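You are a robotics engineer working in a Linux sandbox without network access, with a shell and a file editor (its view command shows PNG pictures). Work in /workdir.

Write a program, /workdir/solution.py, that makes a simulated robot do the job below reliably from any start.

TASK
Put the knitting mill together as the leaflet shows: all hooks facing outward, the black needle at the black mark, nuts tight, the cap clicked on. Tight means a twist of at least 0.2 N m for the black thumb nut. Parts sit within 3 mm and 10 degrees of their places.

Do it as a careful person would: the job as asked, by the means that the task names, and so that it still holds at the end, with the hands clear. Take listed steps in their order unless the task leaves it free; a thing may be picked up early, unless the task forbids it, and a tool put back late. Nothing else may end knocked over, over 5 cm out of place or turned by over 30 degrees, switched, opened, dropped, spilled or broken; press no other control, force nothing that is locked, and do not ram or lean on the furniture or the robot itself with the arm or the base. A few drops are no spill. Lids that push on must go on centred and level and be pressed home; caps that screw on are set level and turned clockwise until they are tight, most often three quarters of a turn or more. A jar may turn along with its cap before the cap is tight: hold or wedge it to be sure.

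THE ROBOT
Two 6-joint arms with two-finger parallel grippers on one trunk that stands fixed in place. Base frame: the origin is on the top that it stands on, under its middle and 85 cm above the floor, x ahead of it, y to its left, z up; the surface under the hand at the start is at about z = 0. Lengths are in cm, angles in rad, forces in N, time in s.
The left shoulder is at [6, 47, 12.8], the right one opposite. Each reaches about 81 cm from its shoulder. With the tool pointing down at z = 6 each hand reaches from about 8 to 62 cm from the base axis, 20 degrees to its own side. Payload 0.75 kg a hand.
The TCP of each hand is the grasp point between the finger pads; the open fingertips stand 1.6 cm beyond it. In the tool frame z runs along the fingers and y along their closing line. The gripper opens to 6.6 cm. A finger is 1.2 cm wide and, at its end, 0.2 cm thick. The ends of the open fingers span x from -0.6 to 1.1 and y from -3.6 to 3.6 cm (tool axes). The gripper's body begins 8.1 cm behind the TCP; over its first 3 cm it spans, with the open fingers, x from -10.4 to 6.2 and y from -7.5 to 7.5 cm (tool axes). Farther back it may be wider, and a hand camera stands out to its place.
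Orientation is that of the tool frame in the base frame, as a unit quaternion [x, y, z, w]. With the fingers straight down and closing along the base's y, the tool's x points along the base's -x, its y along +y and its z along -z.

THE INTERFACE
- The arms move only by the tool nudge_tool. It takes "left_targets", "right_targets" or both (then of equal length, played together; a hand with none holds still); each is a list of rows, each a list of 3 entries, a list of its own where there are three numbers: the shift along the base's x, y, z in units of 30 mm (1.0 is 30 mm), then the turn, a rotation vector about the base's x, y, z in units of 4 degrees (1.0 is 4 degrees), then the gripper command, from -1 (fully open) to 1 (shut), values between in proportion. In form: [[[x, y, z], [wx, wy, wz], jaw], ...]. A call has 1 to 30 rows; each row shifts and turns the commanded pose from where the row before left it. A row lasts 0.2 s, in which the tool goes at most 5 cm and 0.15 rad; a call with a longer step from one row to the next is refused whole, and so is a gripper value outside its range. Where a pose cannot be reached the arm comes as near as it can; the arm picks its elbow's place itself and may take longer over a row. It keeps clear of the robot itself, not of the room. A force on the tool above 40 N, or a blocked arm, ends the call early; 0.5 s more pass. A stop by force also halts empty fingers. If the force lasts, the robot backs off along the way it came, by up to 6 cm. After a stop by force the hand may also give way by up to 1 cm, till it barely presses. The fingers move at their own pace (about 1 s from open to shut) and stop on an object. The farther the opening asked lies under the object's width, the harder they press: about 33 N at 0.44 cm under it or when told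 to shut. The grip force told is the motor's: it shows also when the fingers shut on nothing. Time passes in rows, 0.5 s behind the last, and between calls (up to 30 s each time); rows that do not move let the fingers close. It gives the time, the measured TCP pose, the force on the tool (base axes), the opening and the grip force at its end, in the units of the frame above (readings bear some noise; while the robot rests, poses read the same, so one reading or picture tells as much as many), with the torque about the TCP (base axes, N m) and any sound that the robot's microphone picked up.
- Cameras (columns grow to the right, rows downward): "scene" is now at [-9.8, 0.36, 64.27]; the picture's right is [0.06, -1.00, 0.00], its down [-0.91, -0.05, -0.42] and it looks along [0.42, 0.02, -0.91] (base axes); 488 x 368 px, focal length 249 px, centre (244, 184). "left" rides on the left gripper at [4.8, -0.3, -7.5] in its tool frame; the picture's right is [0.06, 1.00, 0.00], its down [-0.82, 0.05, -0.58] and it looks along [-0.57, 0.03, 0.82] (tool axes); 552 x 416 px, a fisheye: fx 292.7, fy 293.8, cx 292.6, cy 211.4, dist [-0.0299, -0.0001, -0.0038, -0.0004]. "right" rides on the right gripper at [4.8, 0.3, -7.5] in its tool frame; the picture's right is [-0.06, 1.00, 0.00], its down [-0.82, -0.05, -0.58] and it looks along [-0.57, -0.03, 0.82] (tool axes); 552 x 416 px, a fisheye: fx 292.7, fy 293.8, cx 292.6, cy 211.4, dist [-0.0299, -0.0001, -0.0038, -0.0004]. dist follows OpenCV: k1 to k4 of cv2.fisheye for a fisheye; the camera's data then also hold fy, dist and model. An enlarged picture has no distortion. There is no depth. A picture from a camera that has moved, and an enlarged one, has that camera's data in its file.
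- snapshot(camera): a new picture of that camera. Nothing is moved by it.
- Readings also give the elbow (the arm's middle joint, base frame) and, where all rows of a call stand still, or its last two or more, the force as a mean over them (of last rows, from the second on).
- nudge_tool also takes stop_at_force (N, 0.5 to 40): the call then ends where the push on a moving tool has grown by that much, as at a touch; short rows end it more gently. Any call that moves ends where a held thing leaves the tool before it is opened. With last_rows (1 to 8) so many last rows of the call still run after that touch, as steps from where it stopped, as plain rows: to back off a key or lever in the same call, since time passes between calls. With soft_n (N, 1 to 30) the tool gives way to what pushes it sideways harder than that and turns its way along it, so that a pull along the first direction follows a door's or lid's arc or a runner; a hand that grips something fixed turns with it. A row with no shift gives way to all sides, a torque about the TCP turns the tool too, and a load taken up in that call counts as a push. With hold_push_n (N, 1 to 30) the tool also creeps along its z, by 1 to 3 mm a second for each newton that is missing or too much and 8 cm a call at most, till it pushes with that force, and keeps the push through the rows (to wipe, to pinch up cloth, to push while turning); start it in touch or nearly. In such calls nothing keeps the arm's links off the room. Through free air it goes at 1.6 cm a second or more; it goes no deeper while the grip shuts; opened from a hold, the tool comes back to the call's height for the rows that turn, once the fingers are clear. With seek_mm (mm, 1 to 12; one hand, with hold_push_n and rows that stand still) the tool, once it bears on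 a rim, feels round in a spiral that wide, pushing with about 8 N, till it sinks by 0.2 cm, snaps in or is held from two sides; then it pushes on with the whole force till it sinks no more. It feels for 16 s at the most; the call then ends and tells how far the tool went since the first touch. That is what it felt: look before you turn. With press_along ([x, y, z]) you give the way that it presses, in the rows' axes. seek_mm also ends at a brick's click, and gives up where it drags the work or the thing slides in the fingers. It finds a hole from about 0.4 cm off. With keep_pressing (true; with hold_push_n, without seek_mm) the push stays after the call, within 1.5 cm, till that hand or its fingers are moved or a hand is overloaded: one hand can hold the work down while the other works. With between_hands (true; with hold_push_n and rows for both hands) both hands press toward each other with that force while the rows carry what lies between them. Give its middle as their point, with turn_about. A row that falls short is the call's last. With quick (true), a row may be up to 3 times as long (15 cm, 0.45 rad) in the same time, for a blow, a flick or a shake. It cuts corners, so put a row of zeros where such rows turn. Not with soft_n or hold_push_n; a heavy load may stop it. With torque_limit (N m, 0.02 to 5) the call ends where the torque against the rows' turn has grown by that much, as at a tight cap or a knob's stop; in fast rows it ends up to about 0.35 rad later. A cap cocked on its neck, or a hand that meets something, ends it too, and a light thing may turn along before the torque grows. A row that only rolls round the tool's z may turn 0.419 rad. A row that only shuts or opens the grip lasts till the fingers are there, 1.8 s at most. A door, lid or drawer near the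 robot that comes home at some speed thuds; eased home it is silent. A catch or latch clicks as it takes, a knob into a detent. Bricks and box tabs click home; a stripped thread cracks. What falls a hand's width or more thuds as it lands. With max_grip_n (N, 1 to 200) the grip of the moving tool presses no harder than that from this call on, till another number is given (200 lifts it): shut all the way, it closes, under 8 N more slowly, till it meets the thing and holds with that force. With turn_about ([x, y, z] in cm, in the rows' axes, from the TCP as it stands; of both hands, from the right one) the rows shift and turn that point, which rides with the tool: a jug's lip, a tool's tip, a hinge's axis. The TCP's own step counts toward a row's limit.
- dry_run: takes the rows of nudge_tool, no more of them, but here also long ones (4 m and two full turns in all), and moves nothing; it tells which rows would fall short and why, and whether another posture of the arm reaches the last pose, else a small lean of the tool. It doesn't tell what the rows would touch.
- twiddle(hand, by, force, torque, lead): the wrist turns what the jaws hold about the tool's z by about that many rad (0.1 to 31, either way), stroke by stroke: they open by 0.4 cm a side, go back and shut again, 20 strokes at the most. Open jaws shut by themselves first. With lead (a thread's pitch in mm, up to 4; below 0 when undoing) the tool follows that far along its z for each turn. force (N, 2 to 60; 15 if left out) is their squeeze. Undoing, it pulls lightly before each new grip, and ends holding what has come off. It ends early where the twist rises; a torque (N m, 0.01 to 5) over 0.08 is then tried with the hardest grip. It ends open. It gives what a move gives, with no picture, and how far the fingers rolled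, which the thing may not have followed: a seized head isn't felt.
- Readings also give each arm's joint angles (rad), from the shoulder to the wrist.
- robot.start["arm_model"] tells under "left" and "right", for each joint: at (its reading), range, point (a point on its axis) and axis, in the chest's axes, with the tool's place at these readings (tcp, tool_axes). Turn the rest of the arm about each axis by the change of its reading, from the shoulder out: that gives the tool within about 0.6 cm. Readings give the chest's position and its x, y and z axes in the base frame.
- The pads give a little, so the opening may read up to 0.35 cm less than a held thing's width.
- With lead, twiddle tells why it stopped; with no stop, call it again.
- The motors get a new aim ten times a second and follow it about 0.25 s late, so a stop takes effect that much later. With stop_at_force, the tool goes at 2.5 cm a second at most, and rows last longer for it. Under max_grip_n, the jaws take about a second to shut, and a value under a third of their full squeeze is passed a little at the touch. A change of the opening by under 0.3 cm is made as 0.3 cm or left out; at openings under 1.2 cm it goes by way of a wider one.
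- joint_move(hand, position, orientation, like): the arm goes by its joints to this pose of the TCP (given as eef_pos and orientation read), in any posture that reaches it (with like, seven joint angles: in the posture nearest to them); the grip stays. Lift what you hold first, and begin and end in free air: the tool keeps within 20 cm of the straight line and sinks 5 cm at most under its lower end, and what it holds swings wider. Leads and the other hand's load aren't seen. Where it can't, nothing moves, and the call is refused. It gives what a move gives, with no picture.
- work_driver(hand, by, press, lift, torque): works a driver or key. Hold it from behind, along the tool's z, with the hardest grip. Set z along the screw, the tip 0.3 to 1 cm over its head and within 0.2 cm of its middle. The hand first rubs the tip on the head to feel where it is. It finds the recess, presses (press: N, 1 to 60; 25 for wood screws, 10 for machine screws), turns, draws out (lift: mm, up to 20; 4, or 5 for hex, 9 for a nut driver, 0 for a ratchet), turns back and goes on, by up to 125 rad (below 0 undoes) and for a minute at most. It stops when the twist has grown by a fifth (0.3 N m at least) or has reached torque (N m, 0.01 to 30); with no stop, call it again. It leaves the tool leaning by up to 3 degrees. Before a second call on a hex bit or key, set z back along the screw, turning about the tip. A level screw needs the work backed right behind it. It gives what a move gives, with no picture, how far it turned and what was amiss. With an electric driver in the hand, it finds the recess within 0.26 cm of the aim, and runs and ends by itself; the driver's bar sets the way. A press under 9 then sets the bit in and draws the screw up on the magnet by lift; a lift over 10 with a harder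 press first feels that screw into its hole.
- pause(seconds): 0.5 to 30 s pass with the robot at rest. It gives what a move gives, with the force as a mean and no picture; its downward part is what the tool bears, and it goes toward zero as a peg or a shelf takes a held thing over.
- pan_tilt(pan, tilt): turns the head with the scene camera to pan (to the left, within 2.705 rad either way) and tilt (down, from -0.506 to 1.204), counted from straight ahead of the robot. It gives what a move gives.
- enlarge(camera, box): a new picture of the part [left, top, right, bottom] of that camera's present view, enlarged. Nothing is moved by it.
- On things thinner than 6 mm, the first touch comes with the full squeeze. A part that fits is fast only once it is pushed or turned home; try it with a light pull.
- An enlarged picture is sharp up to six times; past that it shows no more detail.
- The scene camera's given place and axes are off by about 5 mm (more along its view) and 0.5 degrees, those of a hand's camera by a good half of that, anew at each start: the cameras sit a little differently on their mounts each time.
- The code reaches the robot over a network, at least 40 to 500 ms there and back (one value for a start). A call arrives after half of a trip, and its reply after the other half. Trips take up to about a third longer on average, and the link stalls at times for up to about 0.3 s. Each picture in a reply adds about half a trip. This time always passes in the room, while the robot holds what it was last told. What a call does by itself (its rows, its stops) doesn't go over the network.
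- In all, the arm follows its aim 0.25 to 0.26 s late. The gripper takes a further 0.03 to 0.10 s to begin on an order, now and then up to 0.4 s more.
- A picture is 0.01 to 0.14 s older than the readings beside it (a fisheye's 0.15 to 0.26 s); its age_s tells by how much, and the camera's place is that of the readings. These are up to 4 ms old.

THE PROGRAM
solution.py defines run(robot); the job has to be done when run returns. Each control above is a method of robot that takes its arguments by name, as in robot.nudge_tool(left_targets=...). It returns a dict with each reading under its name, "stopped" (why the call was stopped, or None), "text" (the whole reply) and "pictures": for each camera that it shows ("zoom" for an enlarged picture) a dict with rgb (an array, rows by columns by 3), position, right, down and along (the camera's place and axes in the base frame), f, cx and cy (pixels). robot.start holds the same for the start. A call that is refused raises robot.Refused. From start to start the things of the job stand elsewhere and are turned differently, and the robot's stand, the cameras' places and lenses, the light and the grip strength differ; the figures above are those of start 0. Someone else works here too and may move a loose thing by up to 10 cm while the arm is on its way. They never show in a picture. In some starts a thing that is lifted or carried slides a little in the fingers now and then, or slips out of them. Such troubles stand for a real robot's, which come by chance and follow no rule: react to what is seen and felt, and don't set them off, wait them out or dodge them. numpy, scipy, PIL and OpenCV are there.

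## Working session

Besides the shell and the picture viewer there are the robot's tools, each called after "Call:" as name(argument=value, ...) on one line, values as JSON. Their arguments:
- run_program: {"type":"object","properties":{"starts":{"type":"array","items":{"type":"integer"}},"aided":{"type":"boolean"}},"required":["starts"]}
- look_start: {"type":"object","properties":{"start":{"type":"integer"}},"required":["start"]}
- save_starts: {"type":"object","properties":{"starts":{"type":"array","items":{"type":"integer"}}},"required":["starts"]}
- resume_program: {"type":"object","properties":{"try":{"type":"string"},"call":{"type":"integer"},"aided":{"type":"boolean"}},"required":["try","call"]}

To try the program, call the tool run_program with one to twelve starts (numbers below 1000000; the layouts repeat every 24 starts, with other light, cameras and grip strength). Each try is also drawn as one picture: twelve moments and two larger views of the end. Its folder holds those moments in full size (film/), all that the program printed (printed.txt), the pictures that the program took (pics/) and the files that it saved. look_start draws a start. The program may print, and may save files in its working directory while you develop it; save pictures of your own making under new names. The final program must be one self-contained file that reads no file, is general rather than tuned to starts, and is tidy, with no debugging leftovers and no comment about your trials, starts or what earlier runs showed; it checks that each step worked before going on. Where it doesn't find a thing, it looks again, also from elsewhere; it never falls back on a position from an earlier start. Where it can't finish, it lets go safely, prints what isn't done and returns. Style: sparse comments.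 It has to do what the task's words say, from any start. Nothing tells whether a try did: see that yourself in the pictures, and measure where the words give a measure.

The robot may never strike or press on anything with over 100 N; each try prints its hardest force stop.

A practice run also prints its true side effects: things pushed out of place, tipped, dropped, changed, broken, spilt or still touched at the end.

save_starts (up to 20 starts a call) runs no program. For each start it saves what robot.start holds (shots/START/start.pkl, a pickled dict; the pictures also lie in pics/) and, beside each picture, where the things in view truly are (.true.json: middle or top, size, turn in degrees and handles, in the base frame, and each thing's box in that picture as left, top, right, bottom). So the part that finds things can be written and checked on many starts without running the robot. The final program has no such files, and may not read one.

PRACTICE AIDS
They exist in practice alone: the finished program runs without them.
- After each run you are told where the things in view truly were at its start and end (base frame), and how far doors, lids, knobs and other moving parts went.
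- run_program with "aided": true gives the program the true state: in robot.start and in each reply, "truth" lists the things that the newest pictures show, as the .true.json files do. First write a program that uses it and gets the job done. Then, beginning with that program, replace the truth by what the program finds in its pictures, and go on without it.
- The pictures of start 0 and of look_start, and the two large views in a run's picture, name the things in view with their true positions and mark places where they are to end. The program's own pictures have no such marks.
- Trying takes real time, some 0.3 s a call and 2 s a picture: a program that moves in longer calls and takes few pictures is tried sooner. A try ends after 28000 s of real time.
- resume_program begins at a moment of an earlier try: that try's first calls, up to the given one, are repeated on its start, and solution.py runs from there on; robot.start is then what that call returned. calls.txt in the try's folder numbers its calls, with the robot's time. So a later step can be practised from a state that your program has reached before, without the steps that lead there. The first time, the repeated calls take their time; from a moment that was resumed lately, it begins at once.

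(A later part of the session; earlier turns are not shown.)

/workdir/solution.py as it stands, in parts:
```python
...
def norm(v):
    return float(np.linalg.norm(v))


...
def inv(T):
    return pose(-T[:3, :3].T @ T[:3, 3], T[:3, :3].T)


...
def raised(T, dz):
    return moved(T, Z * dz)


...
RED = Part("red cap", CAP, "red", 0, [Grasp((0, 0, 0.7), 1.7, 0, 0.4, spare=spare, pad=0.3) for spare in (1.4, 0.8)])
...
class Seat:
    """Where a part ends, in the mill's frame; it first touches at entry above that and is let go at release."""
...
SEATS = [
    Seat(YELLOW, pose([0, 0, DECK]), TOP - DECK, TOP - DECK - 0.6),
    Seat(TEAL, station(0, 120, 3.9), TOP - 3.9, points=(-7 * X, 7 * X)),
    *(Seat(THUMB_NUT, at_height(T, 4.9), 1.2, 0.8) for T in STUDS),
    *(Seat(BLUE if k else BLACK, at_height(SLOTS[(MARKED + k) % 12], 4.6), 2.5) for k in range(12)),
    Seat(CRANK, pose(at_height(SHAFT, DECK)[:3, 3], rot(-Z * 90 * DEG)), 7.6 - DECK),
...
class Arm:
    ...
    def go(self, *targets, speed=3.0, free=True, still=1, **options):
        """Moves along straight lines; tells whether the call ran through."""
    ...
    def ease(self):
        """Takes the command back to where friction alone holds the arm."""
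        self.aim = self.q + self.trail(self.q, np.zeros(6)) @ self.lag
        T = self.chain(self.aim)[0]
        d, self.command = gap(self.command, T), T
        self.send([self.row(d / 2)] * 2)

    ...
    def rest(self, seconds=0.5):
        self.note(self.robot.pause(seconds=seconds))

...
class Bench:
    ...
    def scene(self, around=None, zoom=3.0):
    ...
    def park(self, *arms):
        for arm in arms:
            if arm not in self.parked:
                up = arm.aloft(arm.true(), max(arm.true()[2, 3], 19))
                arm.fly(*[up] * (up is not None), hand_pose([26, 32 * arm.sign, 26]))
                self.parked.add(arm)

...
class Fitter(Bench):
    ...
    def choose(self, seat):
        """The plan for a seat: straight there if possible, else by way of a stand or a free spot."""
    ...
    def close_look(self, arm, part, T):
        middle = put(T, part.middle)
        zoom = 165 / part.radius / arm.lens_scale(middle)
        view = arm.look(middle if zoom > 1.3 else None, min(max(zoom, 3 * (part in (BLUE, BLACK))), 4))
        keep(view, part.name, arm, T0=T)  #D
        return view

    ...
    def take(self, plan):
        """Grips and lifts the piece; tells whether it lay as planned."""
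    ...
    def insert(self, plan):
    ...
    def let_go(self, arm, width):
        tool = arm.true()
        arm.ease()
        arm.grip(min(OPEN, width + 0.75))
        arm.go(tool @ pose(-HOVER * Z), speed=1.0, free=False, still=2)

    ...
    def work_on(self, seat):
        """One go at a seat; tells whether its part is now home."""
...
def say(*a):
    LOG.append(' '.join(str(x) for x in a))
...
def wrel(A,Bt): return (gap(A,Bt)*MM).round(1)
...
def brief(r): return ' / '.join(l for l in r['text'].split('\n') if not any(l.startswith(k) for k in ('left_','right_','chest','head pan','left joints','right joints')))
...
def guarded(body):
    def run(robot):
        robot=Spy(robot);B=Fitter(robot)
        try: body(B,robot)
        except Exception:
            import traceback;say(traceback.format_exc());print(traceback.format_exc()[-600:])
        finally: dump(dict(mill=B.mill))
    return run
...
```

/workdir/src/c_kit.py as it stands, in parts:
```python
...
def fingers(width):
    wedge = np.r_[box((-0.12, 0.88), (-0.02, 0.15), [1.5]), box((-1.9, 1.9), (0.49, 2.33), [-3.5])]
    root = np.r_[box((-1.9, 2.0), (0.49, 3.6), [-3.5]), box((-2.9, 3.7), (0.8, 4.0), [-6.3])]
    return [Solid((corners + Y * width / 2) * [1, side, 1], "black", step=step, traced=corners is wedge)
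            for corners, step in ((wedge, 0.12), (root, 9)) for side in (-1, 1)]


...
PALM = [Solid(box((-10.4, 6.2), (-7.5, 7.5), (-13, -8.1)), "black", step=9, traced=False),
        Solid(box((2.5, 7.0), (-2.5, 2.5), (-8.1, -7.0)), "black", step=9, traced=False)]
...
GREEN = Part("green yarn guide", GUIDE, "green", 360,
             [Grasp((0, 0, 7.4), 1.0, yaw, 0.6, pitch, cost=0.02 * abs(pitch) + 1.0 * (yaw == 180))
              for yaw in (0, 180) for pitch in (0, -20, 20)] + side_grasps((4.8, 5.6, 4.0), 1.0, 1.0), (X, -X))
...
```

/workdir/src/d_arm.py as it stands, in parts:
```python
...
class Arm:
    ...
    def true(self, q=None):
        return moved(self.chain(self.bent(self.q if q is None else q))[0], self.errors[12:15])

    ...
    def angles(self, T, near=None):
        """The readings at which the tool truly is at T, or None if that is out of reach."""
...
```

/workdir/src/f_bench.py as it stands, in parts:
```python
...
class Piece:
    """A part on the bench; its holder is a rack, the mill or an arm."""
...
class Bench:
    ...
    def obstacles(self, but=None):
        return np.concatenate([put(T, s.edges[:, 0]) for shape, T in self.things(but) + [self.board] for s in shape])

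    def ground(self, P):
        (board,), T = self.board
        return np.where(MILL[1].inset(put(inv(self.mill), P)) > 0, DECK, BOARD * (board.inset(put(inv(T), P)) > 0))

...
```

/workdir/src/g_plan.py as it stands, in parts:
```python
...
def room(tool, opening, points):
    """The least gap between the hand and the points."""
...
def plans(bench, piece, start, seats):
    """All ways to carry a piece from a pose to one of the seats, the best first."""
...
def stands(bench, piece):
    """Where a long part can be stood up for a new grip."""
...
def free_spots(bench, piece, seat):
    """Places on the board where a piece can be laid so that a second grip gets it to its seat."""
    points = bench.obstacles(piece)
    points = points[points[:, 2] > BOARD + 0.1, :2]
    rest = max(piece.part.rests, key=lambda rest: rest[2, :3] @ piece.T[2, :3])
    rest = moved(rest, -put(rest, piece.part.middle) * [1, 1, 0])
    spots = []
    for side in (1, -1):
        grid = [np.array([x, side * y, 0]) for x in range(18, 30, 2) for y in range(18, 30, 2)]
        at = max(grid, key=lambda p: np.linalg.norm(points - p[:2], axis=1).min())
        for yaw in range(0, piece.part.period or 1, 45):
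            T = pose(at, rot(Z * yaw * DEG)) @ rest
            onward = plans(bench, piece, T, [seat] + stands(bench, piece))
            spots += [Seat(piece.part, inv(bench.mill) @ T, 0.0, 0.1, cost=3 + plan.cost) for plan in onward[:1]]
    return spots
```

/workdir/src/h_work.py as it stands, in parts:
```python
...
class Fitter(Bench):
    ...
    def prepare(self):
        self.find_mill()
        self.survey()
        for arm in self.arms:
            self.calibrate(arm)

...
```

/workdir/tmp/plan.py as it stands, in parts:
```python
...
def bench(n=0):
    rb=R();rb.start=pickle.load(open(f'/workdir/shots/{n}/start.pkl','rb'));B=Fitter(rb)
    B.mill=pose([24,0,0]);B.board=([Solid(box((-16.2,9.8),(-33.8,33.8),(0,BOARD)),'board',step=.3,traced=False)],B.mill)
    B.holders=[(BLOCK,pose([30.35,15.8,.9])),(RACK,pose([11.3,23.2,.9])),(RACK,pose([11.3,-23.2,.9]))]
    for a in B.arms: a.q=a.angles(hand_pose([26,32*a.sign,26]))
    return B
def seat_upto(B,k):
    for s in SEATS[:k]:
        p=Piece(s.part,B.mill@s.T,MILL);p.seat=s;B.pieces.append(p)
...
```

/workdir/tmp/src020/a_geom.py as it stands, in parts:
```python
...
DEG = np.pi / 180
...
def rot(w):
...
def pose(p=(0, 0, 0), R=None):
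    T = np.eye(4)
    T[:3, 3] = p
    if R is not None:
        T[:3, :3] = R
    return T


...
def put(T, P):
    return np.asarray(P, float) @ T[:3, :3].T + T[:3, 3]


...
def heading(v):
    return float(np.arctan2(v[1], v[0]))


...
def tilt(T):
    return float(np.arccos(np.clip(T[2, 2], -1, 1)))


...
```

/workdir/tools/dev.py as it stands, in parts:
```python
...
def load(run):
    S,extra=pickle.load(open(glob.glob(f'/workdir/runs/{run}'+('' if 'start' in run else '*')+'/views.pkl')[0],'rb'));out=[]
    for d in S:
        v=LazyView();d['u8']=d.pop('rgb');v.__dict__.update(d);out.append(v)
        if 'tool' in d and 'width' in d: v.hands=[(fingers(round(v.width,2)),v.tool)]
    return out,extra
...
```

```bash
cd /workdir; cat exp/log.py; cat exp/e20.py; cat mk.sh; cat tools/dev.py; cat tmp/plan.py; cat tmp/det.py; cat tmp/stat.py; ls runs shots
```

```text
import pickle, time
np.set_printoptions(precision=2, suppress=True, linewidth=200)
SAVED=[];LAGLOG=[];LOG=[]
def say(*a):
    LOG.append(' '.join(str(x) for x in a))
def keep(v,tag,a=None,**k):
    if a is not None: k.update(side=a.side,width=a.width)
    d=dict(v.__dict__);d['rgb']=(v.rgb*255).round().astype(np.uint8);d['hands']=[];d.pop('fingers',0);d['tag']=tag;d.update(k);SAVED.append(d);say('   [%d %s]'%(len(SAVED)-1,tag));return v
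def dump(extra=None):
    pickle.dump((SAVED,extra),open('views.pkl','wb'));pickle.dump(LAGLOG,open('lag.pkl','wb'));open('log.txt','w').write('\n'.join(LOG)+'\n')
MM=np.r_[[10]*3,[57.3]*3]
def rel(A,Bt):
    D=inv(A)@Bt;return (np.r_[D[:3,3],rotvec(D[:3,:3])]*MM).round(1)
def wrel(A,Bt): return (gap(A,Bt)*MM).round(1)
def sounds(a): return [l[:90] for l in a.reply['text'].split('\n')[0:] if not l.startswith(('left_','right_','chest','head pan','left joints','right joints','t:','stops so far')) and l.strip() and l not in QUIET]
QUIET=set()
def brief(r): return ' / '.join(l for l in r['text'].split('\n') if not any(l.startswith(k) for k in ('left_','right_','chest','head pan','left joints','right joints')))
TRUTH={}
class Spy:
    def __init__(s,r): s.r=r;s.n=0;s.t=0
    def __getattr__(s,k):
        f=getattr(s.r,k)
        if k in('start','Refused'): return f
        def g(**a):
            r=f(**a);s.n+=1;s.t=r.get('t',s.t)
            if r.get('truth'):
                TRUTH['now']=r['truth']
            return r
        return g
def truth(name,near=None):
    L=TRUTH.get('now',[]);L=L.get('things',[]) if isinstance(L,dict) else L
    L=[t for t in L if name in t['name']]
    if near is not None: L=sorted(L,key=lambda t:norm(np.array(t['centre'][:2])-near[:2]))[:1]
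    return [{k:v for k,v in t.items() if k not in('box',)} for t in L]
def guarded(body,ck=None):
    def run(robot):
        robot=Spy(robot);B=restore(ck,robot) if ck else Fitter(robot)
        try: body(B,robot)
        except Exception:
            import traceback;say(traceback.format_exc());print(traceback.format_exc()[-600:])
        finally: dump(dict(mill=B.mill))
    return run

def table():
    G=globals();T={}
    for k,v in list(G.items()):
        if isinstance(v,Part):
            T['part '+k]=v
            for i,g in enumerate(v.grasps): T.setdefault('grasp %s %d'%(k,i),g)
    for k in ('MILL','RACK','BLOCK'): T[k]=G[k]
    for i,s in enumerate(SEATS): T['seat %d'%i]=s
    return T
def checkpoint(B,k):
    ids={id(v):n for n,v in table().items()};ids[id(B.robot)]='robot'
    class P(pickle.Pickler):
        def persistent_id(s,o): return ids.get(id(o)) or ('class '+o.__name__ if isinstance(o,type) and globals().get(o.__name__) is o else None)
    wide,B.wide=B.wide,None;d=dict(wide.__dict__);d['rgb']=(wide.rgb*255).astype(np.uint8)
    for a in B.arms: a.whole.rgb=None;a.reply={k:v for k,v in a.reply.items() if k!='pictures'}
    P(open('ck%d.pkl'%B.robot.n,'wb')).dump((B.__dict__,d));B.wide=wide
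    say('# ck seat',k,'call',B.robot.n)
def restore(path,robot):
    T=table();T['robot']=robot
    class U(pickle.Unpickler):
        def persistent_load(s,n): return globals()[n[6:]] if n.startswith('class ') else T[n]
    st,d=U(open(path,'rb')).load();B=Fitter.__new__(Fitter);B.__dict__.update(st)
    B.wide=View.__new__(View);B.wide.__dict__.update(d);B.wide.rgb=d['rgb'].astype(np.float32)/255
    robot.n=int(path.split('ck')[-1][:-4]);return B
def body(B,robot):
    B.assemble()
    say('DONE',len(B.done),'t',robot.t,'calls',robot.n)
    B.park(*B.arms);B.scene();B.scene(B.mill[:3,3]+4*Z,4)
run=guarded(body)
#!/bin/bash
cd /workdir; cat src/*.py exp/log.py "$1" > solution.py; python3 -c "import ast;ast.parse(open('solution.py').read())"
import pickle,sys,glob,json
from scipy.optimize import least_squares
LAGLOG=[]
def say(*a): print(*a)
def keep(v,*a,**k): return v
def rel(A,Bt):
    D=inv(A)@Bt;return (np.r_[D[:3,3],rotvec(D[:3,:3])]*np.r_[[10]*3,[57.3]*3]).round(1)
def wrel(A,Bt): return (gap(A,Bt)*np.r_[[10]*3,[57.3]*3]).round(1)
for f in sorted(glob.glob('/workdir/src/*.py')): exec(open(f).read())
np.set_printoptions(precision=3, suppress=True, linewidth=200)
def oldviews(path):
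    L=pickle.load(open(path,'rb'));out=[];last=None
    for n,k,r in L:
        if 'left_eef_pos' in r: last=r
        if n in('snapshot','enlarge'):
            c=View(list(r['pictures'].values())[0]);c.name=k['camera'];c.r=last;c.zoom=n=='enlarge';c.hands=[];out.append(c)
    return L,out
def overlay(view,things,scale=3,box=None,fit=None):
    im=cv2.resize((view.rgb*255).clip(0,255).astype(np.uint8),None,fx=scale,fy=scale,interpolation=cv2.INTER_CUBIC)
    for i,(s,T) in enumerate(things):
        _,uv,*_=contour(view,s,T,view.hands+things[:i]+things[i+1:])
        for u in (uv+.5)*scale-.5: cv2.circle(im,tuple(np.round(u*16).astype(int)),10,(0,0,255),-1,cv2.LINE_AA,4)
    if box is not None: im=im[int(box[1]*scale):int(box[3]*scale),int(box[0]*scale):int(box[2]*scale)]
    return im
def sheet(ims,cols,out='/workdir/tmp/m.png'):
    h=max(i.shape[0] for i in ims);w=max(i.shape[1] for i in ims)
    M=np.zeros((h*((len(ims)+cols-1)//cols),w*cols,3),np.uint8)
    for k,i in enumerate(ims): M[k//cols*h:k//cols*h+i.shape[0],k%cols*w:k%cols*w+i.shape[1]]=i
    cv2.imwrite(out,M[...,::-1])
def ortho(view,z,xr,yr,res=40):
    xx,yy=np.meshgrid(np.arange(xr[1],xr[0],-1/res),np.arange(yr[1],yr[0],-1/res),indexing='ij')
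    im=(view.sample(view.project(np.stack([xx,yy,0*xx+z],-1)))*255).astype(np.uint8)
    for x in range(int(np.ceil(xr[0])),int(xr[1])+1):
        for y in range(int(np.ceil(yr[0])),int(yr[1])+1):
            cv2.circle(im,(int((yr[1]-y)*res),int((xr[1]-x)*res)),1,(0,0,255),-1)
    return im
def allsolids(shape): return [x for s in shape for x in [s]+list(s.holes)]
def refine(build,par,obs,fixed=(),rounds=3,reach=3,sig=0.3,quiet=False):
    """obs: list of dict(views,T,prior,others); build(par)->shape"""
    names=[k for k in par if k not in fixed];par=dict(par);par0=dict(par)
    for it in range(rounds):
        shape=build(par);S=allsolids(shape);C=np.concatenate([s.corners for s in S])
        dC=np.array([(np.concatenate([s.corners for s in allsolids(build({**par,k:par[k]+1e-3}))])-C)/1e-3 for k in names])
        PP=[];DD=[];o0=0
        for s in S:
            n=len(s.corners)
            for P,run in s.edges[:,:2]:
                v=s.corners-P;t=v@unit(run);on=np.linalg.norm(v-t[:,None]*unit(run),axis=1)<1e-4
                i=np.where(on&(t<0),t,-1e9).argmax();j=np.where(on&(t>0),t,1e9).argmin();w=-t[i]/(t[j]-t[i])
                PP.append(P);DD.append((1-w)*dC[:,o0+i]+w*dC[:,o0+j])
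            o0+=n
        from scipy.spatial import cKDTree
        tree=cKDTree(PP);DD=np.array(DD);n=len(names)+1
        H=np.diag([sig**-2]*(n-1)+[1.]);g=np.r_[[(par0[k]-par[k])/sig**2 for k in names],0];e2=0;ws=0
        for o in obs:
            o.setdefault('T0',o['T'])
            f=Fit(o['views'],shape,o['T0'],o['prior'],o.get('others',()),reaches=(reach+2,reach,reach),start=o['T']);o['T']=f.T;o['fit']=f
            if not hasattr(f,'found'): continue
            J=[];M=[];W=[]
            for view,local,target,normal,w,con in f.found:
                P=put(f.T,local);uv=view.project(P)
                G=1e3*np.stack([((view.project(P+1e-3*e)-uv)*normal).sum(1) for e in np.eye(3)],1)
                D=DD[tree.query(local)[1]]@f.T[:3,:3].T
                J.append(np.c_[np.einsum('nkj,nj->nk',D,G),con,G,np.cross(P-f.T[:3,3],G)]);m=((target-uv)*normal).sum(1)
                M.append(m);W.append(w/(1+(m/(reach/2.5))**2)**2)
            J=np.concatenate(J);M=np.concatenate(M);W=np.concatenate(W)
            A=J.T@(J*W[:,None]);b=J.T@(M*W);A[n:,n:]+=o['prior'];b[n:]+=o['prior']@gap(f.T,o['T0'])
            K=A[:n,n:]@np.linalg.inv(A[n:,n:]);H+=A[:n,:n]-K@A[n:,:n];g+=b[:n]-K@b[n:];e2+=W@M**2;ws+=W.sum()
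        d=np.linalg.solve(H,g)
        for k,x in zip(names,d): par[k]+=x
        if not quiet: print('round',it,'rms %.3f'%np.sqrt(e2/ws),'bias px %.2f'%d[-1],'step %.3f'%abs(d[:-1]).max())
    sd=np.sqrt(np.diag(np.linalg.inv(H)))
    print(', '.join('%s=%.3f(%.0f)'%(k,par[k],1000*s) for k,s in zip(names,sd)))
    return par
class LazyView(View):
    def __init__(s): pass
    def __getattr__(s,k):
        if k=='rgb':
            s.rgb=s.u8.astype(np.float32)/255;return s.rgb
        raise AttributeError(k)
def load(run):
    S,extra=pickle.load(open(glob.glob(f'/workdir/runs/{run}'+('' if 'start' in run else '*')+'/views.pkl')[0],'rb'));out=[]
    for d in S:
        v=LazyView();d['u8']=d.pop('rgb');v.__dict__.update(d);out.append(v)
        if 'tool' in d and 'width' in d: v.hands=[(fingers(round(v.width,2)),v.tool)]
    return out,extra
def raw(v,scale=1,text=None):
    im=cv2.resize((v.rgb*255).astype(np.uint8),None,fx=scale,fy=scale,interpolation=cv2.INTER_CUBIC)
    if text is not None: cv2.putText(im,str(text),(4,16),0,.55,(255,0,0),2)
    return im
class Par(dict): __getattr__=dict.__getitem__
def wire(view,things,scale=1,box=None,hidden=False,col=(0,0,255)):
    im=cv2.resize((view.rgb*255).clip(0,255).astype(np.uint8),None,fx=scale,fy=scale,interpolation=cv2.INTER_CUBIC)
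    eye=view.T[:3,3]
    for shape,T in things:
        for s in shape:
            e=put(inv(T),eye);fr=(s.edges[:,2:]*(e-s.edges[:,0])[:,None]).sum(-1)>0
            sharp=(s.edges[:,2]*s.edges[:,3]).sum(1)<.8
            P=put(T,np.concatenate([s.edges[(fr[:,0]!=fr[:,1])|(sharp&fr.any(1))][:,0],s.rims[:,0]]))
            d,_=cast(things,eye,unit(P-eye));ok=(d>np.linalg.norm(P-eye,axis=1)-.1)|hidden
            uv=view.project(P[ok]);uv=uv[view.shows(uv,0)]
            for u in (uv+.5)*scale-.5: cv2.circle(im,tuple(np.round(u*16).astype(int)),12,col,-1,cv2.LINE_AA,4)
    if box is not None: im=im[int(box[1]*scale):int(box[3]*scale),int(box[0]*scale):int(box[2]*scale)]
    return im
def triang(pairs):
    A=np.zeros((3,3));b=np.zeros(3)
    for v,uv in pairs:
        d=v.rays(np.array(uv,float));M=np.eye(3)-np.outer(d,d);A+=M;b+=M@v.T[:3,3]
    P=np.linalg.solve(A,b)
    return P,[round(norm(v.project(P)-uv),1) for v,uv in pairs]
def crop(v,P,half,size=360,text=None,things=None):
    u=v.project(np.array(P,float));r=half*v.f[0]/norm(v.T[:3,3]-P);s=size/(2*r)
    im=wire(v,things or [],s)
    M=np.array([[1,0,-(u[0]+.5-r)*s],[0,1,-(u[1]+.5-r)*s]]);im=cv2.warpAffine(im,M.round(),(size,size))
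    if text is not None: cv2.putText(im,str(text),(4,16),0,.55,(255,0,0),2)
    return im
def uncrop(v,P,half,size,xy):
    u=v.project(np.array(P,float));r=half*v.f[0]/norm(v.T[:3,3]-P);s=size/(2*r)
    o=np.round(-(u+.5-r)*s);return (np.array(xy)-o+.5)/s-.5
def sens(build,par,names):
    from scipy.spatial import cKDTree
    shape=build(par);S=allsolids(shape);C=np.concatenate([s.corners for s in S])
    dC=np.array([(np.concatenate([s.corners for s in allsolids(build({**par,k:par[k]+1e-3}))])-C)/1e-3 for k in names])
    PP=[];DD=[];o0=0
    for s in S:
        for P,run in s.edges[:,:2]:
            v=s.corners-P;t=v@unit(run);on=np.linalg.norm(v-t[:,None]*unit(run),axis=1)<1e-4
            i=np.where(on&(t<0),t,-1e9).argmax();j=np.where(on&(t>0),t,1e9).argmin();w=-t[i]/(t[j]-t[i])
            PP.append(P);DD.append((1-w)*dC[:,o0+i]+w*dC[:,o0+j])
        o0+=len(s.corners)
    return shape,cKDTree(PP),np.array(DD)
def refine_fixed(build,par,views,sig={},rounds=(12,8,5,3,2),others=lambda v:[]):
    """build(par,view)->shape in the views' frame"""
    names=[k for k in par if sig.get(k,.3)>0];par=dict(par);par0=dict(par);sg=np.array([sig.get(k,.3) for k in names])
    for reach in rounds:
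        J=[];M=[];W=[]
        for v in views:
            shape,tree,DD=sens(lambda p:build(Par(p),v),par,names)
            P,uv,normal,own,beyond=contour(v,shape,np.eye(4),others(v))
            if not len(uv): continue
            m,w,con=find_edges(v,uv,normal,own,beyond,reach)
            G=1e3*np.stack([((v.project(P+1e-3*e)-uv)*normal).sum(1) for e in np.eye(3)],1)
            J.append(np.c_[np.einsum('nkj,nj->nk',DD[tree.query(P)[1]],G),con*(v.dist is None),con*(v.dist is not None)]);M.append(m);W.append(w)
        J,M,W=map(np.concatenate,(J,M,W));d=np.zeros(J.shape[1])
        for sc in (reach,reach/2,reach/3):
            w=W/(1+((M-J@d)/sc)**2)**2
            H=J.T@(J*w[:,None])+np.diag(np.r_[sg**-2,4,4]);d=np.linalg.solve(H,J.T@(M*w)+np.r_[[par0[k]-par[k] for k in names]/sg**2,0,0])
        for k,x in zip(names,d): par[k]+=x
        print('reach',reach,'share %.2f'%(w.sum()/len(w)),'rms %.2f'%np.sqrt(w@(M-J@d)**2/w.sum()),'bloom',d[-2:])
    print(', '.join('%s=%.3f(%.0f)'%(k,par[k],1000*s) for k,s in zip(names,np.sqrt(np.diag(np.linalg.inv(H))))))
    return par
exec(open('/workdir/tools/dev.py').read())
import time
class R:
    t=n=0
    def dry_run(s,**k): return {'text':''}
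def bench(n=0):
    rb=R();rb.start=pickle.load(open(f'/workdir/shots/{n}/start.pkl','rb'));B=Fitter(rb)
    B.mill=pose([24,0,0]);B.board=([Solid(box((-16.2,9.8),(-33.8,33.8),(0,BOARD)),'board',step=.3,traced=False)],B.mill)
    B.holders=[(BLOCK,pose([30.35,15.8,.9])),(RACK,pose([11.3,23.2,.9])),(RACK,pose([11.3,-23.2,.9]))]
    for a in B.arms: a.q=a.angles(hand_pose([26,32*a.sign,26]))
    return B
def seat_upto(B,k):
    for s in SEATS[:k]:
        p=Piece(s.part,B.mill@s.T,MILL);p.seat=s;B.pieces.append(p)
def desc(B,plan,seat):
    return '%s %.2f %s %s'%(plan.arm.side[0],plan.cost,'direct' if plan.seat is seat else 'stand' if plan.seat.entry else 'LAY',[(round(heading(-T[:3, 0]) / DEG), round(180 - tilt(T) / DEG)) for T in (plan.start @ plan.grasp.T, B.mill @ plan.seat.T @ plan.turn @ plan.grasp.T)])
if __name__=='__main__':
    B=bench()
    for y in RACK_HOLES:
        for s in (1,-1): B.pieces.append(Piece(BLACK if abs(23.2*s+y-21.4)<.1 else BLUE,pose([11.3,23.2*s+y,.9])@spin(np.pi),RACK))
    for part,p,a in ((YELLOW,(26,27,.9),0),(TEAL,(24.8,-24,.9),-50),(THUMB_NUT,(11.2,4,.9),0),(THUMB_NUT,(11.2,9.2,.9),0),(CRANK,(10.9,-2.8,.9),-90),(RED,(11.1,-9.4,.9),0),(ORANGE,(1,24,0),30)): B.pieces.append(Piece(part,pose(p)@spin(a*DEG)))
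    for seat in SEATS[:-1]:
        t=time.time();plan=B.choose(seat);print(seat.part.name,plan.piece.T[:2,3],desc(B,plan,seat),'%.1fs'%(time.time()-t))
        plan.piece.T=B.mill@seat.T;plan.piece.seat=seat;plan.piece.holder=MILL
    for n in range(20):
        g=[t for f in glob.glob(f'/workdir/shots/{n}/pics/*.true.json') for t in json.load(open(f))['things'] if 'guide' in t['name']]
        if not g or g[0]['tilt']<45: print(n,g[:1]);continue
        g=g[0];out=[]
        for rest in GREEN.rests[1:]:
            T=spin(g['yaw']*DEG)@rest;T=moved(T,np.array(g['centre'])-put(T,GREEN.middle))
            B=bench();seat_upto(B,19);B.pieces.append(Piece(GREEN,T));t=time.time()
            try: out.append(desc(B,B.choose(SEATS[-1]),SEATS[-1])+' %.0fs'%(time.time()-t))
            except Trouble as e: out.append(str(e))
        print(n,g['centre'],g['yaw'],out)
exec(open('tools/dev.py').read())
ims=[]
for s in (1,2,4,6,8,9,10,12):
    V,e=load(f'015_start{s}');W={v.tag:v for v in V};mill=e['mill'];off=inv(mill@pose([-24,0,0]));w=W['wide']
    board=spot_board(w,mill);racks,blk=spot_holders(w,board,mill)
    print('start',s,'block',None if blk is None else put(off,blk[:3,3])[:2],end=' ')
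    for T in racks:
        v=W['scene lrack' if T[1,3]>0 else 'scene rrack'];f,N=read_rack(v,T)
        print('| %.2f'%f.share,put(off,f.T[:3,3])[:2].round(2),'%.1f'%(heading((off@f.T)[:3,0])/DEG),''.join(p.name[2] for p,_ in N),end=' ')
        if s in(2,6,8): ims.append(wire(v,[(RACK,f.T)]+[(p.shape,T@spin(np.pi)) for p,T in N],1.5,(0,120,488,240)))
    print()
sheet(ims,2)
import sys,re,glob
for d in sorted(glob.glob(f'/workdir/runs/{sys.argv[1]}_start*')):
    out=[];cur=None;last=99
    for l in open(d+'/log.txt'):
        if l.startswith('== '):
            cur=[l.split()[1],0,''];out.append(cur);last=-99
        elif l.startswith('!!') and cur: cur[2]+='!';cur=None
        elif l.startswith('   lower') and cur:
            h=float(l.split()[1])
            if h>last: cur[1]+=1
            last=h
    print(d.split('_')[-1],' '.join(f'{a}:{b}{c}' for a,b,c in out if b or a not in map(str,range(5,16))))
runs:
002_start1
003_start0
004_start0
005_start0
006_start0
007_start0
008_start0
009_start0
010_start0
011_start0
012_start0
012_start5
013_start0
014_start0
015_start1
015_start10
015_start12
015_start2
015_start4
015_start6
015_start8
015_start9
016_start0
017_start0
017_start5
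018_start0
018_start5
019_start0
019_start5
020_start0
020_start10
020_start12
020_start2
020_start4
020_start6

shots:
0
1
10
11
12
13
14
15
16
17
18
19
2
3
4
5
6
7
8
9
```

```bash
cd /workdir; time python3 tmp/det.py
```

```text
start 1 block [30.245 15.809] | 0.49 [11.3  23.15] -0.1 uuauuu | 0.43 [ 11.3  -23.19] 0.0 uuuuuu 
start 2 block [30.373 15.771] | 0.44 [11.3  23.17] 0.0 uuauuu | 0.51 [ 11.33 -23.2 ] 0.1 uuuuuu | 0.09 [34.19 23.61] -91.3 uuu 
start 4 block [30.39  15.812] | 0.52 [11.27 23.16] 0.0 uuauuu | 0.58 [ 11.35 -23.22] 0.0 uuuuuu 
start 6 block [30.332 15.854] | 0.50 [11.29 23.15] 0.0 uuauuu | 0.51 [ 11.3  -23.31] -0.1 uuuuuu 
start 8 block [30.394 15.934] | 0.41 [11.3  23.14] -0.1 uuauuu | 0.42 [ 11.29 -23.22] -0.0 uuuuuu 
start 9 block [30.515 15.692] | 0.52 [11.3  23.17] -0.0 uuauuu | 0.51 [ 11.31 -23.23] -0.0 uuuuuu 
start 10 block [30.281 15.834] | 0.57 [11.3  23.22] -0.0 uuauuu | 0.50 [ 11.26 -23.23] -0.1 uuuuuu 
start 12 block [30.315 15.712] | 0.51 [11.31 23.16] -0.1 uuauuu | 0.49 [ 11.32 -23.22] -0.0 uuuuuu 
real	0m20.565s
user	0m19.973s
sys	0m0.543s
```

```bash
cd /workdir; time python3 tmp/plan.py
```

```text
yellow gear ring [26. 27.] l 1.72 direct [(-30, 0), (-10, 0)] 0.8s
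teal clamp ring [ 24.8 -24. ] r 0.56 direct [(130, 0), (120, 0)] 0.1s
black thumb nut [11.2  4. ] r 0.54 direct [(75, 0), (45, 0)] 0.8s
black thumb nut [11.2  9.2] l 0.03 direct [(-75, 0), (-75, 0)] 0.6s
black needle [11.3 21.4] l 0.67 direct [(0, 0), (0, 0)] 0.3s
blue needle [ 11.3 -32.2] r 0.57 direct [(0, 0), (30, 0)] 0.3s
blue needle [ 11.3 -28.6] r 0.46 direct [(0, 0), (60, 0)] 0.3s
blue needle [ 11.3 -25. ] r 0.51 direct [(0, 0), (90, 0)] 0.4s
blue needle [ 11.3 -21.4] r 0.66 direct [(0, 0), (120, 0)] 0.4s
blue needle [ 11.3 -17.8] r 0.83 direct [(0, 0), (150, 0)] 0.4s
blue needle [ 11.3 -14.2] r 1.00 direct [(0, 0), (180, 0)] 0.3s
blue needle [11.3 14.2] l 0.83 direct [(0, 0), (-150, 0)] 0.2s
blue needle [11.3 17.8] l 0.66 direct [(0, 0), (-120, 0)] 0.3s
blue needle [11.3 25. ] l 0.51 direct [(0, 0), (-90, 0)] 0.4s
blue needle [11.3 28.6] l 0.46 direct [(0, 0), (-60, 0)] 0.4s
blue needle [11.3 32.2] l 0.57 direct [(0, 0), (-30, 0)] 0.4s
white crank wheel [10.9 -2.8] r 0.36 direct [(30, 0), (30, 0)] 0.6s
red cap [11.1 -9.4] r 0.23 direct [(160, 0), (70, 0)] 0.7s
orange row counter [ 1. 24.] l 0.41 direct [(-150, 0), (-90, 0)] 0.6s
0 [19.4, 24.0, 1.5] -78.0 ['l 3.36 stand [(-168, 40), (-145, 50)] 3s', 'l 3.20 stand [(12, 40), (-145, 50)] 3s']
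1 [36.3, 14.9, 1.2] -28.0 ['l 5.11 stand [(62, 30), (35, 60)] 1s', 'l 2.20 direct [(-118, 50), (125, 40)] 1s']
2 [28.4, 17.2, 1.5] 159.0 ['l 4.08 stand [(69, 40), (-145, 50)] 1s', 'l 7.67 stand [(69, 30), (35, 60)] 27s']
3 [40.2, 20.8, 0.6] 92.0 ['l 3.41 stand [(-178, 40), (35, 50)] 2s', 'l 3.59 stand [(2, 30), (35, 60)] 2s']
4 [21.2, 24.6, 1.5] 4.0 ['l 3.40 stand [(94, 40), (35, 50)] 2s', 'l 2.50 direct [(-86, 50), (125, 40)] 3s']
5 [19.3, 14.8, 1.5] -91.0 ['l 3.42 stand [(179, 40), (-145, 50)] 3s', 'l 3.55 stand [(179, 30), (35, 60)] 2s']
6 [35.4, 23.9, 1.2] -68.0 ['l 4.37 stand [(22, 30), (35, 60)] 2s', 'l 2.05 direct [(-158, 50), (125, 40)] 1s']
7 [24.6, 15.3, 1.5] -111.0 ['l 3.59 stand [(-21, 40), (35, 50)] 2s', 'l 3.52 stand [(159, 30), (35, 60)] 2s']
8 [19.2, 17.4, 1.5] 124.0 ['l 3.43 stand [(-146, 40), (35, 50)] 2s', 'l 5.05 stand [(34, 40), (35, 50)] 2s']
9 [27.0, 20.9, 1.5] -62.0 ['l 3.59 stand [(28, 30), (35, 60)] 2s', 'l 2.10 direct [(-152, 50), (125, 40)] 1s']
10 [35.3, -7.6, 1.2] -14.0 ['no grip is found for the green yarn guide', 'no grip is found for the green yarn guide']
11 [39.1, 19.5, 0.6] 148.0 ['l 3.47 stand [(-122, 40), (35, 50)] 2s', 'l 3.63 stand [(58, 30), (35, 60)] 2s']
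12 [{'name': 'green yarn guide', 'centre': [31.5, 15.8, 5.1], 'size': [3.2, 1.3, 8.5], 'yaw': 180.0, 'tilt': 2, 'foot_top_z': [0.8, 9.4], 'box': [199, 109, 206, 132]}]
13 [36.1, 24.4, 1.1] -69.0 ['l 3.70 stand [(21, 40), (35, 50)] 2s', 'l 2.04 direct [(-159, 50), (125, 40)] 1s']
14 [21.5, 22.9, 1.5] 38.0 ['l 5.21 stand [(-52, 20), (-145, 70)] 1s', 'l 3.96 stand [(128, 20), (-145, 70)] 2s']
15 [35.6, 24.7, 1.3] 113.0 ['l 3.20 stand [(23, 40), (-145, 50)] 3s', 'l 3.62 stand [(23, 30), (35, 60)] 2s']
16 [36.8, 16.2, 1.2] -38.0 ['l 3.78 stand [(52, 30), (35, 60)] 1s', 'l 2.15 direct [(-128, 50), (125, 40)] 1s']
17 [22.9, 19.0, 1.5] 59.0 ['l 3.52 stand [(149, 30), (35, 60)] 2s', 'l 3.59 stand [(-31, 30), (35, 60)] 2s']
18 [35.6, 14.2, 0.8] -155.0 ['l 3.63 stand [(-65, 30), (35, 60)] 2s', 'l 3.43 stand [(-65, 30), (-145, 60)] 2s']
19 [21.9, 17.2, 1.5] 171.0 ['l 3.59 stand [(-99, 40), (35, 50)] 2s', 'l 6.34 LAY [(-99, 0), (0, 0)] 28s']
real	3m3.356s
user	3m3.027s
sys	0m0.140s
```

```bash
cd /workdir; ls shots/10/pics; python3 - <<'E'
import json,glob,cv2
for f in glob.glob('shots/10/pics/*.true.json'):
    for t in json.load(open(f))['things']:
        if 'guide' in t['name'] or 'mill' in t['name'] or 'base' in t['name']: print(f,t)
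im=cv2.imread('shots/10/pics/000_scene.png');cv2.imwrite('tmp/m.png',cv2.resize(im[40:260,120:380],None,fx=4,fy=4,interpolation=cv2.INTER_CUBIC))
E
grep -n "guide" runs/020_start10/log.txt | head
```

```text
000_left.json
000_left.png
000_left.true.json
000_right.json
000_right.png
000_right.true.json
000_scene.json
000_scene.png
000_scene.true.json
shots/10/pics/000_scene.true.json {'name': 'green yarn guide', 'centre': [35.3, -7.6, 1.2], 'size': [3.2, 1.3, 8.5], 'yaw': -14.0, 'tilt': 90, 'foot_top_z': [-0.1, 2.6], 'box': [261, 174, 283, 185]}
shots/10/pics/000_right.true.json {'name': 'green yarn guide', 'centre': [35.3, -7.6, 1.2], 'size': [3.2, 1.3, 8.5], 'yaw': -14.0, 'tilt': 90, 'foot_top_z': [-0.1, 2.6], 'box': [492, 46, 531, 87]}
shots/10/pics/000_left.true.json {'name': 'green yarn guide', 'centre': [35.3, -7.6, 1.2], 'size': [3.2, 1.3, 8.5], 'yaw': -14.0, 'tilt': 90, 'foot_top_z': [-0.1, 2.6], 'box': [15, 121, 54, 158]}
18:  spot green yarn guide 0.93 [34.73 -6.94  0.97]
27:green yarn guide [ 371.1  -37.4   10.8  -25.2 -123.2  124.7]
337:  spot green yarn guide 0.92 [34.76 -6.96  1.  ]
341:green yarn guide [ 374.9  -34.4   11.2  -22.2 -123.8  124.7]
360:  spot green yarn guide 0.93 [34.8  -6.96  0.95]
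364:green yarn guide [ 375.4  -34.4   10.7  -22.5 -123.8  124.9]
383:  spot green yarn guide 0.92 [34.76 -6.96  0.99]
387:green yarn guide [ 375.   -34.4   11.1  -22.  -123.8  124.7]
406:  spot green yarn guide 0.92 [34.76 -6.96  0.99]
410:green yarn guide [ 374.9  -34.4   11.3  -22.2 -124.   124.7]
```

View /workdir/tmp/m.png

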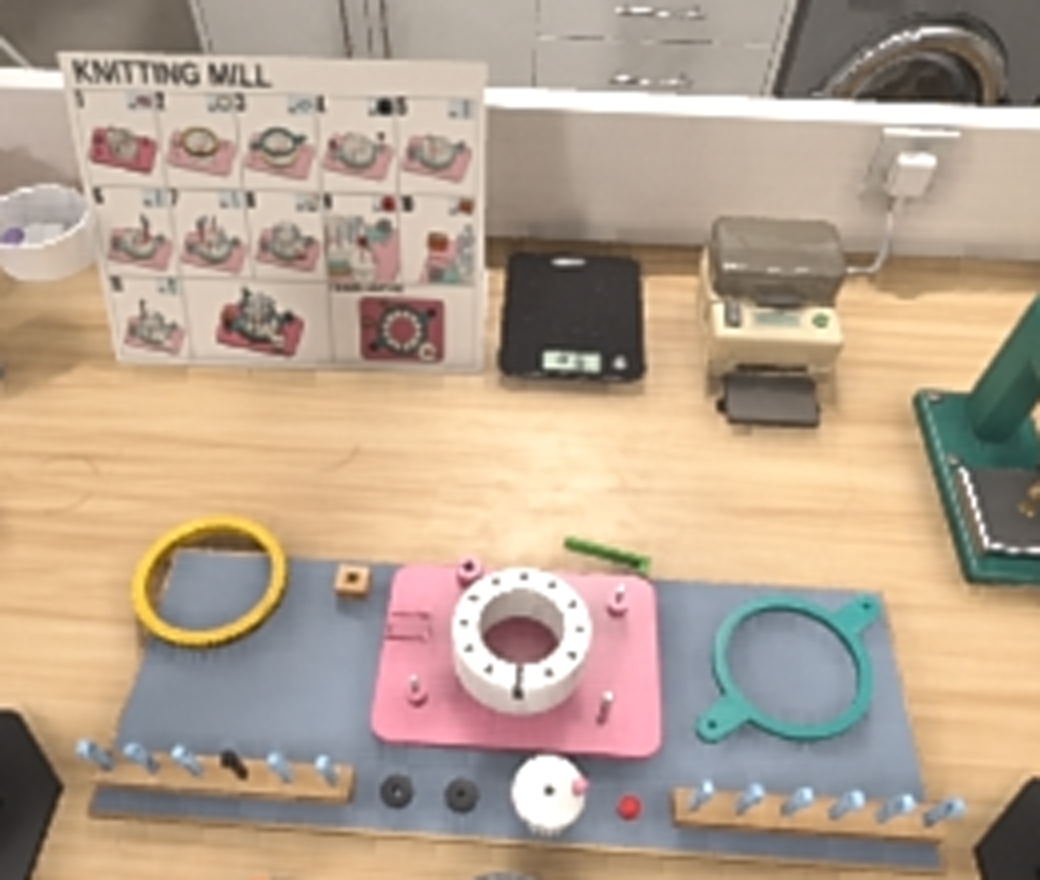

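```bash
cd /workdir; cat > tmp/p10.py <<'E'
__name__='x'
exec(open('/workdir/tmp/plan.py').read())
T=pose([37.5,-3.44,1.1],rot(np.array([-22.2,-123.8,124.7])*DEG))
print(T, put(T,GREEN.middle))
B=bench();seat_upto(B,19);piece=Piece(GREEN,T);B.pieces.append(piece)
points=B.obstacles(piece)
own = np.concatenate([s.edges[:, 0] for s in GREEN.shape])
for g in GREEN.grasps:
    tool=T@g.T
    if abs(tool[2,1])>.35 or tool[2,2]>-.3: continue
    tips = put(tool, np.concatenate([s.corners for s in fingers(round(g.opening, 1))]))
    palm = put(tool, np.concatenate([s.corners for s in PALM]))
    print(g.centre[2],'open',g.opening,'yaw',round(heading(-tool[:3,0])/DEG),'lean',round(180-tilt(tool)/DEG),'along',tool[:3,2].round(2),'own %.2f'%room(g.T,g.width+.3,own),'sunk %.2f'%(B.ground(tips)-tips[:,2]).max(),'palm %.1f'%(palm[:,2]-B.ground(palm)).min(),'room %.2f'%room(tool,g.opening,points),[a.angles(tool) is not None for a in B.arms]) if g.opening<2 and g.centre[2]==4.8 else 0
E
python3 tmp/p10.py; sed -n 325,345p runs/020_start10/log.txt
```

```text
[[-0.967  0.14  -0.212 37.5  ]
 [ 0.211 -0.022 -0.977 -3.44 ]
 [-0.141 -0.99  -0.008  1.1  ]
 [ 0.     0.     0.     1.   ]] [35.537 -7.362  0.911]
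4.8 open 1.8 yaw -102 lean 8 along [ 0.14 -0.02 -0.99] own 0.12 sunk -0.49 palm 6.9 room -0.61 [False, True]
4.8 open 1.8 yaw -99 lean 22 along [ 0.2   0.31 -0.93] own 0.12 sunk -0.49 palm 4.0 room 0.48 [False, True]
4.8 open 1.8 yaw -98 lean 31 along [ 0.23  0.47 -0.85] own 0.12 sunk -0.50 palm 1.7 room 0.48 [False, True]
4.8 open 1.8 yaw -95 lean 41 along [ 0.24  0.61 -0.75] own 0.12 sunk -0.38 palm -0.7 room 0.32 [False, True]
4.8 open 1.8 yaw -93 lean 51 along [ 0.25  0.73 -0.63] own -0.04 sunk -0.50 palm -3.1 room -1.39 [False, True]
4.8 open 1.8 yaw 78 lean 8 along [ 0.14 -0.02 -0.99] own 0.12 sunk -0.49 palm 6.4 room -0.72 [False, True]
4.8 open 1.8 yaw 81 lean 22 along [ 0.2   0.31 -0.93] own 0.12 sunk -0.49 palm 5.2 room -0.35 [False, True]
4.8 open 1.8 yaw 82 lean 31 along [ 0.23  0.47 -0.85] own 0.12 sunk -0.50 palm 3.6 room 0.50 [False, True]
4.8 open 1.8 yaw 85 lean 41 along [ 0.24  0.61 -0.75] own 0.12 sunk -0.50 palm 1.9 room 0.37 [False, True]
4.8 open 1.8 yaw 87 lean 51 along [ 0.25  0.73 -0.63] own 0.12 sunk -0.05 palm 0.1 room 0.10 [False, True]
  track 0.68 [ 0. -0.  0.  0. -0.  0.]
   [62 scene]
  rack 0.50 [11.01 23.83] uuauuu
   [63 scene]
  rack 0.51 [ 11.07 -22.65] uuuuuu
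   [64 scene]
  spot white crank wheel 0.78 [10.82 -2.21  3.62]
   [65 scene]
  spot red cap 0.93 [10.93 -8.85  1.41]
   [66 scene]
  spot orange row counter 0.92 [ 1.76 19.71  1.38]
   [67 scene]
  spot green yarn guide 0.92 [34.76 -6.96  1.  ]
white crank wheel [113.5 -27.9   8.7   0.6   0.  -88.9]
red cap [116.3 -94.3   8.9  -0.1  -0.3   0.5]
orange row counter [ 23.5 191.4  -0.2  -0.3  -1.7 119.3]
green yarn guide [ 374.9  -34.4   11.2  -22.2 -123.8  124.7]
== 5 blue needle right cost 0.54 t 549.9 call 372  yaw/lean [(0, 0), (29, 0)]
   [68 blue needle]
  inspect 0.26 0.42 [ 1.5 -0.2  0.3 -0.3  0.1 -0.6]
!! the blue needle is not where it was t 560.4 call 374 [[], []]
```

```bash
cd /workdir; python3 - <<'E'
import re
s=open('src/g_plan.py').read()
old=s[s.index("    spots = []\n    for side in (1, -1):"):]
new='''    spots = []
    for xs, ys in ((range(18, 30), range(18, 30)), (range(18, 30), range(-29, -17)), (range(10, 13), range(-4, 5))):
        free, x, y = max((np.linalg.norm(points - (x, y), axis=1).min(), x, y) for x in xs for y in ys)
        for yaw in range(0, piece.part.period or 1, 45) if free > piece.part.radius else ():
            T = pose([x, y, 0], rot(Z * yaw * DEG)) @ rest
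            onward = plans(bench, piece, T, [seat] + stands(bench, piece))
            spots += [Seat(piece.part, inv(bench.mill) @ T, 0.0, 0.1, cost=3 + plan.cost) for plan in onward[:1]]
    return spots


'''
open('src/g_plan.py','w').write(s.replace(old,new))
E
cat > exp/e21.py <<'E'
def body(B,robot):
    B.prepare()
    B.work_on(SEATS[16])
    plan=B.choose(SEATS[17]);arm=plan.arm
    assert B.take(plan)
    end=B.insert(plan);tool=end@inv(B.held)
    def st(tag):
        say('##',tag,wrel(tool,arm.true()),arm.reply[arm.side+'_wrist_force'],arm.width,'|',brief(arm.reply),{k:v for k,v in arm.reply.items() if 'sound' in k or 'hear' in k})
    say(list(arm.reply))
    st('inserted')
    B.close_look(arm,RED,end)
    for b in np.arange(0,3.1,0.3):
        ran=arm.go(raised(tool,-b),speed=0.3,free=False,still=3);st('press %.1f'%b)
        if not ran or abs(arm.reply[arm.side+'_wrist_force'][2])>33: break
    B.close_look(arm,RED,end)
    arm.ease();arm.rest(1);st('eased')
    B.close_look(arm,RED,end)
    here=arm.true()
    for b in np.arange(0.2,2.5,0.2):
        ran=arm.go(raised(here,b),speed=0.3,free=False,still=3);st('pull %.1f'%b)
        if not ran or arm.true()[2,3]>here[2,3]+0.6: break
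    B.close_look(arm,RED,end)
    for b in np.arange(-0.3,3.1,0.3):
        ran=arm.go(raised(tool,-b),speed=0.3,free=False,still=3);st('press %.1f'%b)
        if not ran or abs(arm.reply[arm.side+'_wrist_force'][2])>33: break
    B.let_go(arm);st('let go')
    B.close_look(arm,RED,end)
    B.park(*B.arms);B.scene();B.scene(B.mill[:3,3]+4*Z,4)
run=guarded(body)
E
./mk.sh exp/e21.py; python3 -c "exec(open('solution.py').read())"
```

```text
(no output)
```

Call:
run_program(starts=[12,0])

```text
start 12: the program ran to its end; ended at 260 s after 137 calls; force stops 0; side effects: none; picture: runs/021_start12/film.png
truly, at the start (base frame, cm): yellow gear ring middle [31.5, 31.3, 1.4], turned 103.0 degrees; teal clamp ring middle [24.8, -24.0, 1.4], turned -50.0 degrees; black hook needle middle [11.0, 21.4, 4.5], turned 180.0 degrees; blue hook needle middle [11.0, 17.8, 4.5], turned 180.0 degrees; blue hook needle middle [11.0, 14.2, 4.5], turned 180.0 degrees; blue hook needle middle [11.0, -14.2, 4.5], turned 180.0 degrees; blue hook needle middle [11.0, -17.8, 4.5], turned 180.0 degrees; blue hook needle middle [11.0, -21.4, 4.5], turned 180.0 degrees; blue hook needle middle [11.0, -25.0, 4.5], turned 180.0 degrees; blue hook needle middle [11.0, -28.6, 4.5], turned 180.0 degrees; blue hook needle middle [11.0, -32.2, 4.5], turned 180.0 degrees; blue hook needle middle [11.0, 32.2, 4.5], turned 180.0 degrees; blue hook needle middle [11.0, 28.6, 4.5], turned 180.0 degrees; blue hook needle middle [11.0, 25.0, 4.5], turned 180.0 degrees; white crank wheel middle [10.9, -2.8, 4.2], turned -90.0 degrees; green yarn guide middle [31.5, 15.8, 5.1], turned 180.0 degrees
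truly, at the end (base frame, cm): yellow gear ring middle [31.5, 31.4, 1.4], turned 103.0 degrees; teal clamp ring middle [24.8, -23.9, 1.4], turned -50.0 degrees; black hook needle middle [11.1, 21.5, 4.5], turned 180.0 degrees; blue hook needle middle [11.1, 17.9, 4.5], turned 180.0 degrees; blue hook needle middle [11.1, 14.3, 4.5], turned 180.0 degrees; blue hook needle middle [11.1, -14.1, 4.5], turned 180.0 degrees; blue hook needle middle [11.1, -17.7, 4.5], turned 180.0 degrees; blue hook needle middle [11.1, -21.3, 4.5], turned 180.0 degrees; blue hook needle middle [11.1, -24.9, 4.5], turned 180.0 degrees; blue hook needle middle [11.1, -28.5, 4.5], turned 180.0 degrees; blue hook needle middle [11.1, -32.1, 4.5], turned 180.0 degrees; blue hook needle middle [11.1, 32.3, 4.5], turned 180.0 degrees; blue hook needle middle [11.1, 28.7, 4.5], turned 180.0 degrees; blue hook needle middle [11.1, 25.1, 4.5], turned 180.0 degrees; white crank wheel middle [18.0, -6.9, 5.6], turned -96.0 degrees; green yarn guide middle [31.5, 15.9, 5.1], turned 180.0 degrees

start 0: the program ran to its end; ended at 258 s after 145 calls; force stops 0; side effects: none; picture: runs/021_start0/film.png
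truly, at the start (base frame, cm): yellow gear ring middle [32.4, 31.1, 1.4], turned -71.0 degrees; teal clamp ring middle [24.8, -24.0, 1.4], turned -50.0 degrees; black hook needle middle [11.0, 21.4, 4.5], turned -180.0 degrees; blue hook needle middle [11.0, 17.8, 4.5], turned -180.0 degrees; blue hook needle middle [11.0, 14.2, 4.5], turned -180.0 degrees; blue hook needle middle [11.0, -14.2, 4.5], turned -180.0 degrees; blue hook needle middle [11.0, -17.8, 4.5], turned -180.0 degrees; blue hook needle middle [11.0, -21.4, 4.5], turned -180.0 degrees; blue hook needle middle [11.0, -25.0, 4.5], turned -180.0 degrees; blue hook needle middle [11.0, -28.6, 4.5], turned -180.0 degrees; blue hook needle middle [11.0, -32.2, 4.5], turned -180.0 degrees; blue hook needle middle [11.0, 32.2, 4.5], turned -180.0 degrees; blue hook needle middle [11.0, 28.6, 4.5], turned -180.0 degrees; blue hook needle middle [11.0, 25.0, 4.5], turned -180.0 degrees; white crank wheel middle [10.9, -2.8, 4.2], turned -90.0 degrees; green yarn guide middle [19.4, 24.0, 1.5], turned -78.0 degrees
truly, at the end (base frame, cm): yellow gear ring middle [32.4, 31.2, 1.4], turned -71.0 degrees; teal clamp ring middle [24.8, -23.9, 1.4], turned -50.0 degrees; black hook needle middle [11.1, 21.5, 4.5], turned -180.0 degrees; blue hook needle middle [11.1, 17.9, 4.5], turned -180.0 degrees; blue hook needle middle [11.1, 14.3, 4.5], turned -180.0 degrees; blue hook needle middle [11.1, -14.1, 4.5], turned -180.0 degrees; blue hook needle middle [11.1, -17.7, 4.5], turned -180.0 degrees; blue hook needle middle [11.1, -21.3, 4.5], turned -180.0 degrees; blue hook needle middle [11.1, -24.9, 4.5], turned -180.0 degrees; blue hook needle middle [11.1, -28.5, 4.5], turned -180.0 degrees; blue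 hook needle middle [11.1, -32.1, 4.5], turned -180.0 degrees; blue hook needle middle [11.1, 32.3, 4.5], turned -180.0 degrees; blue hook needle middle [11.1, 28.7, 4.5], turned -180.0 degrees; blue hook needle middle [11.1, 25.1, 4.5], turned -180.0 degrees; white crank wheel middle [18.0, -7.1, 5.6], turned -95.0 degrees; green yarn guide middle [19.4, 24.0, 1.5], turned -79.0 degrees
```

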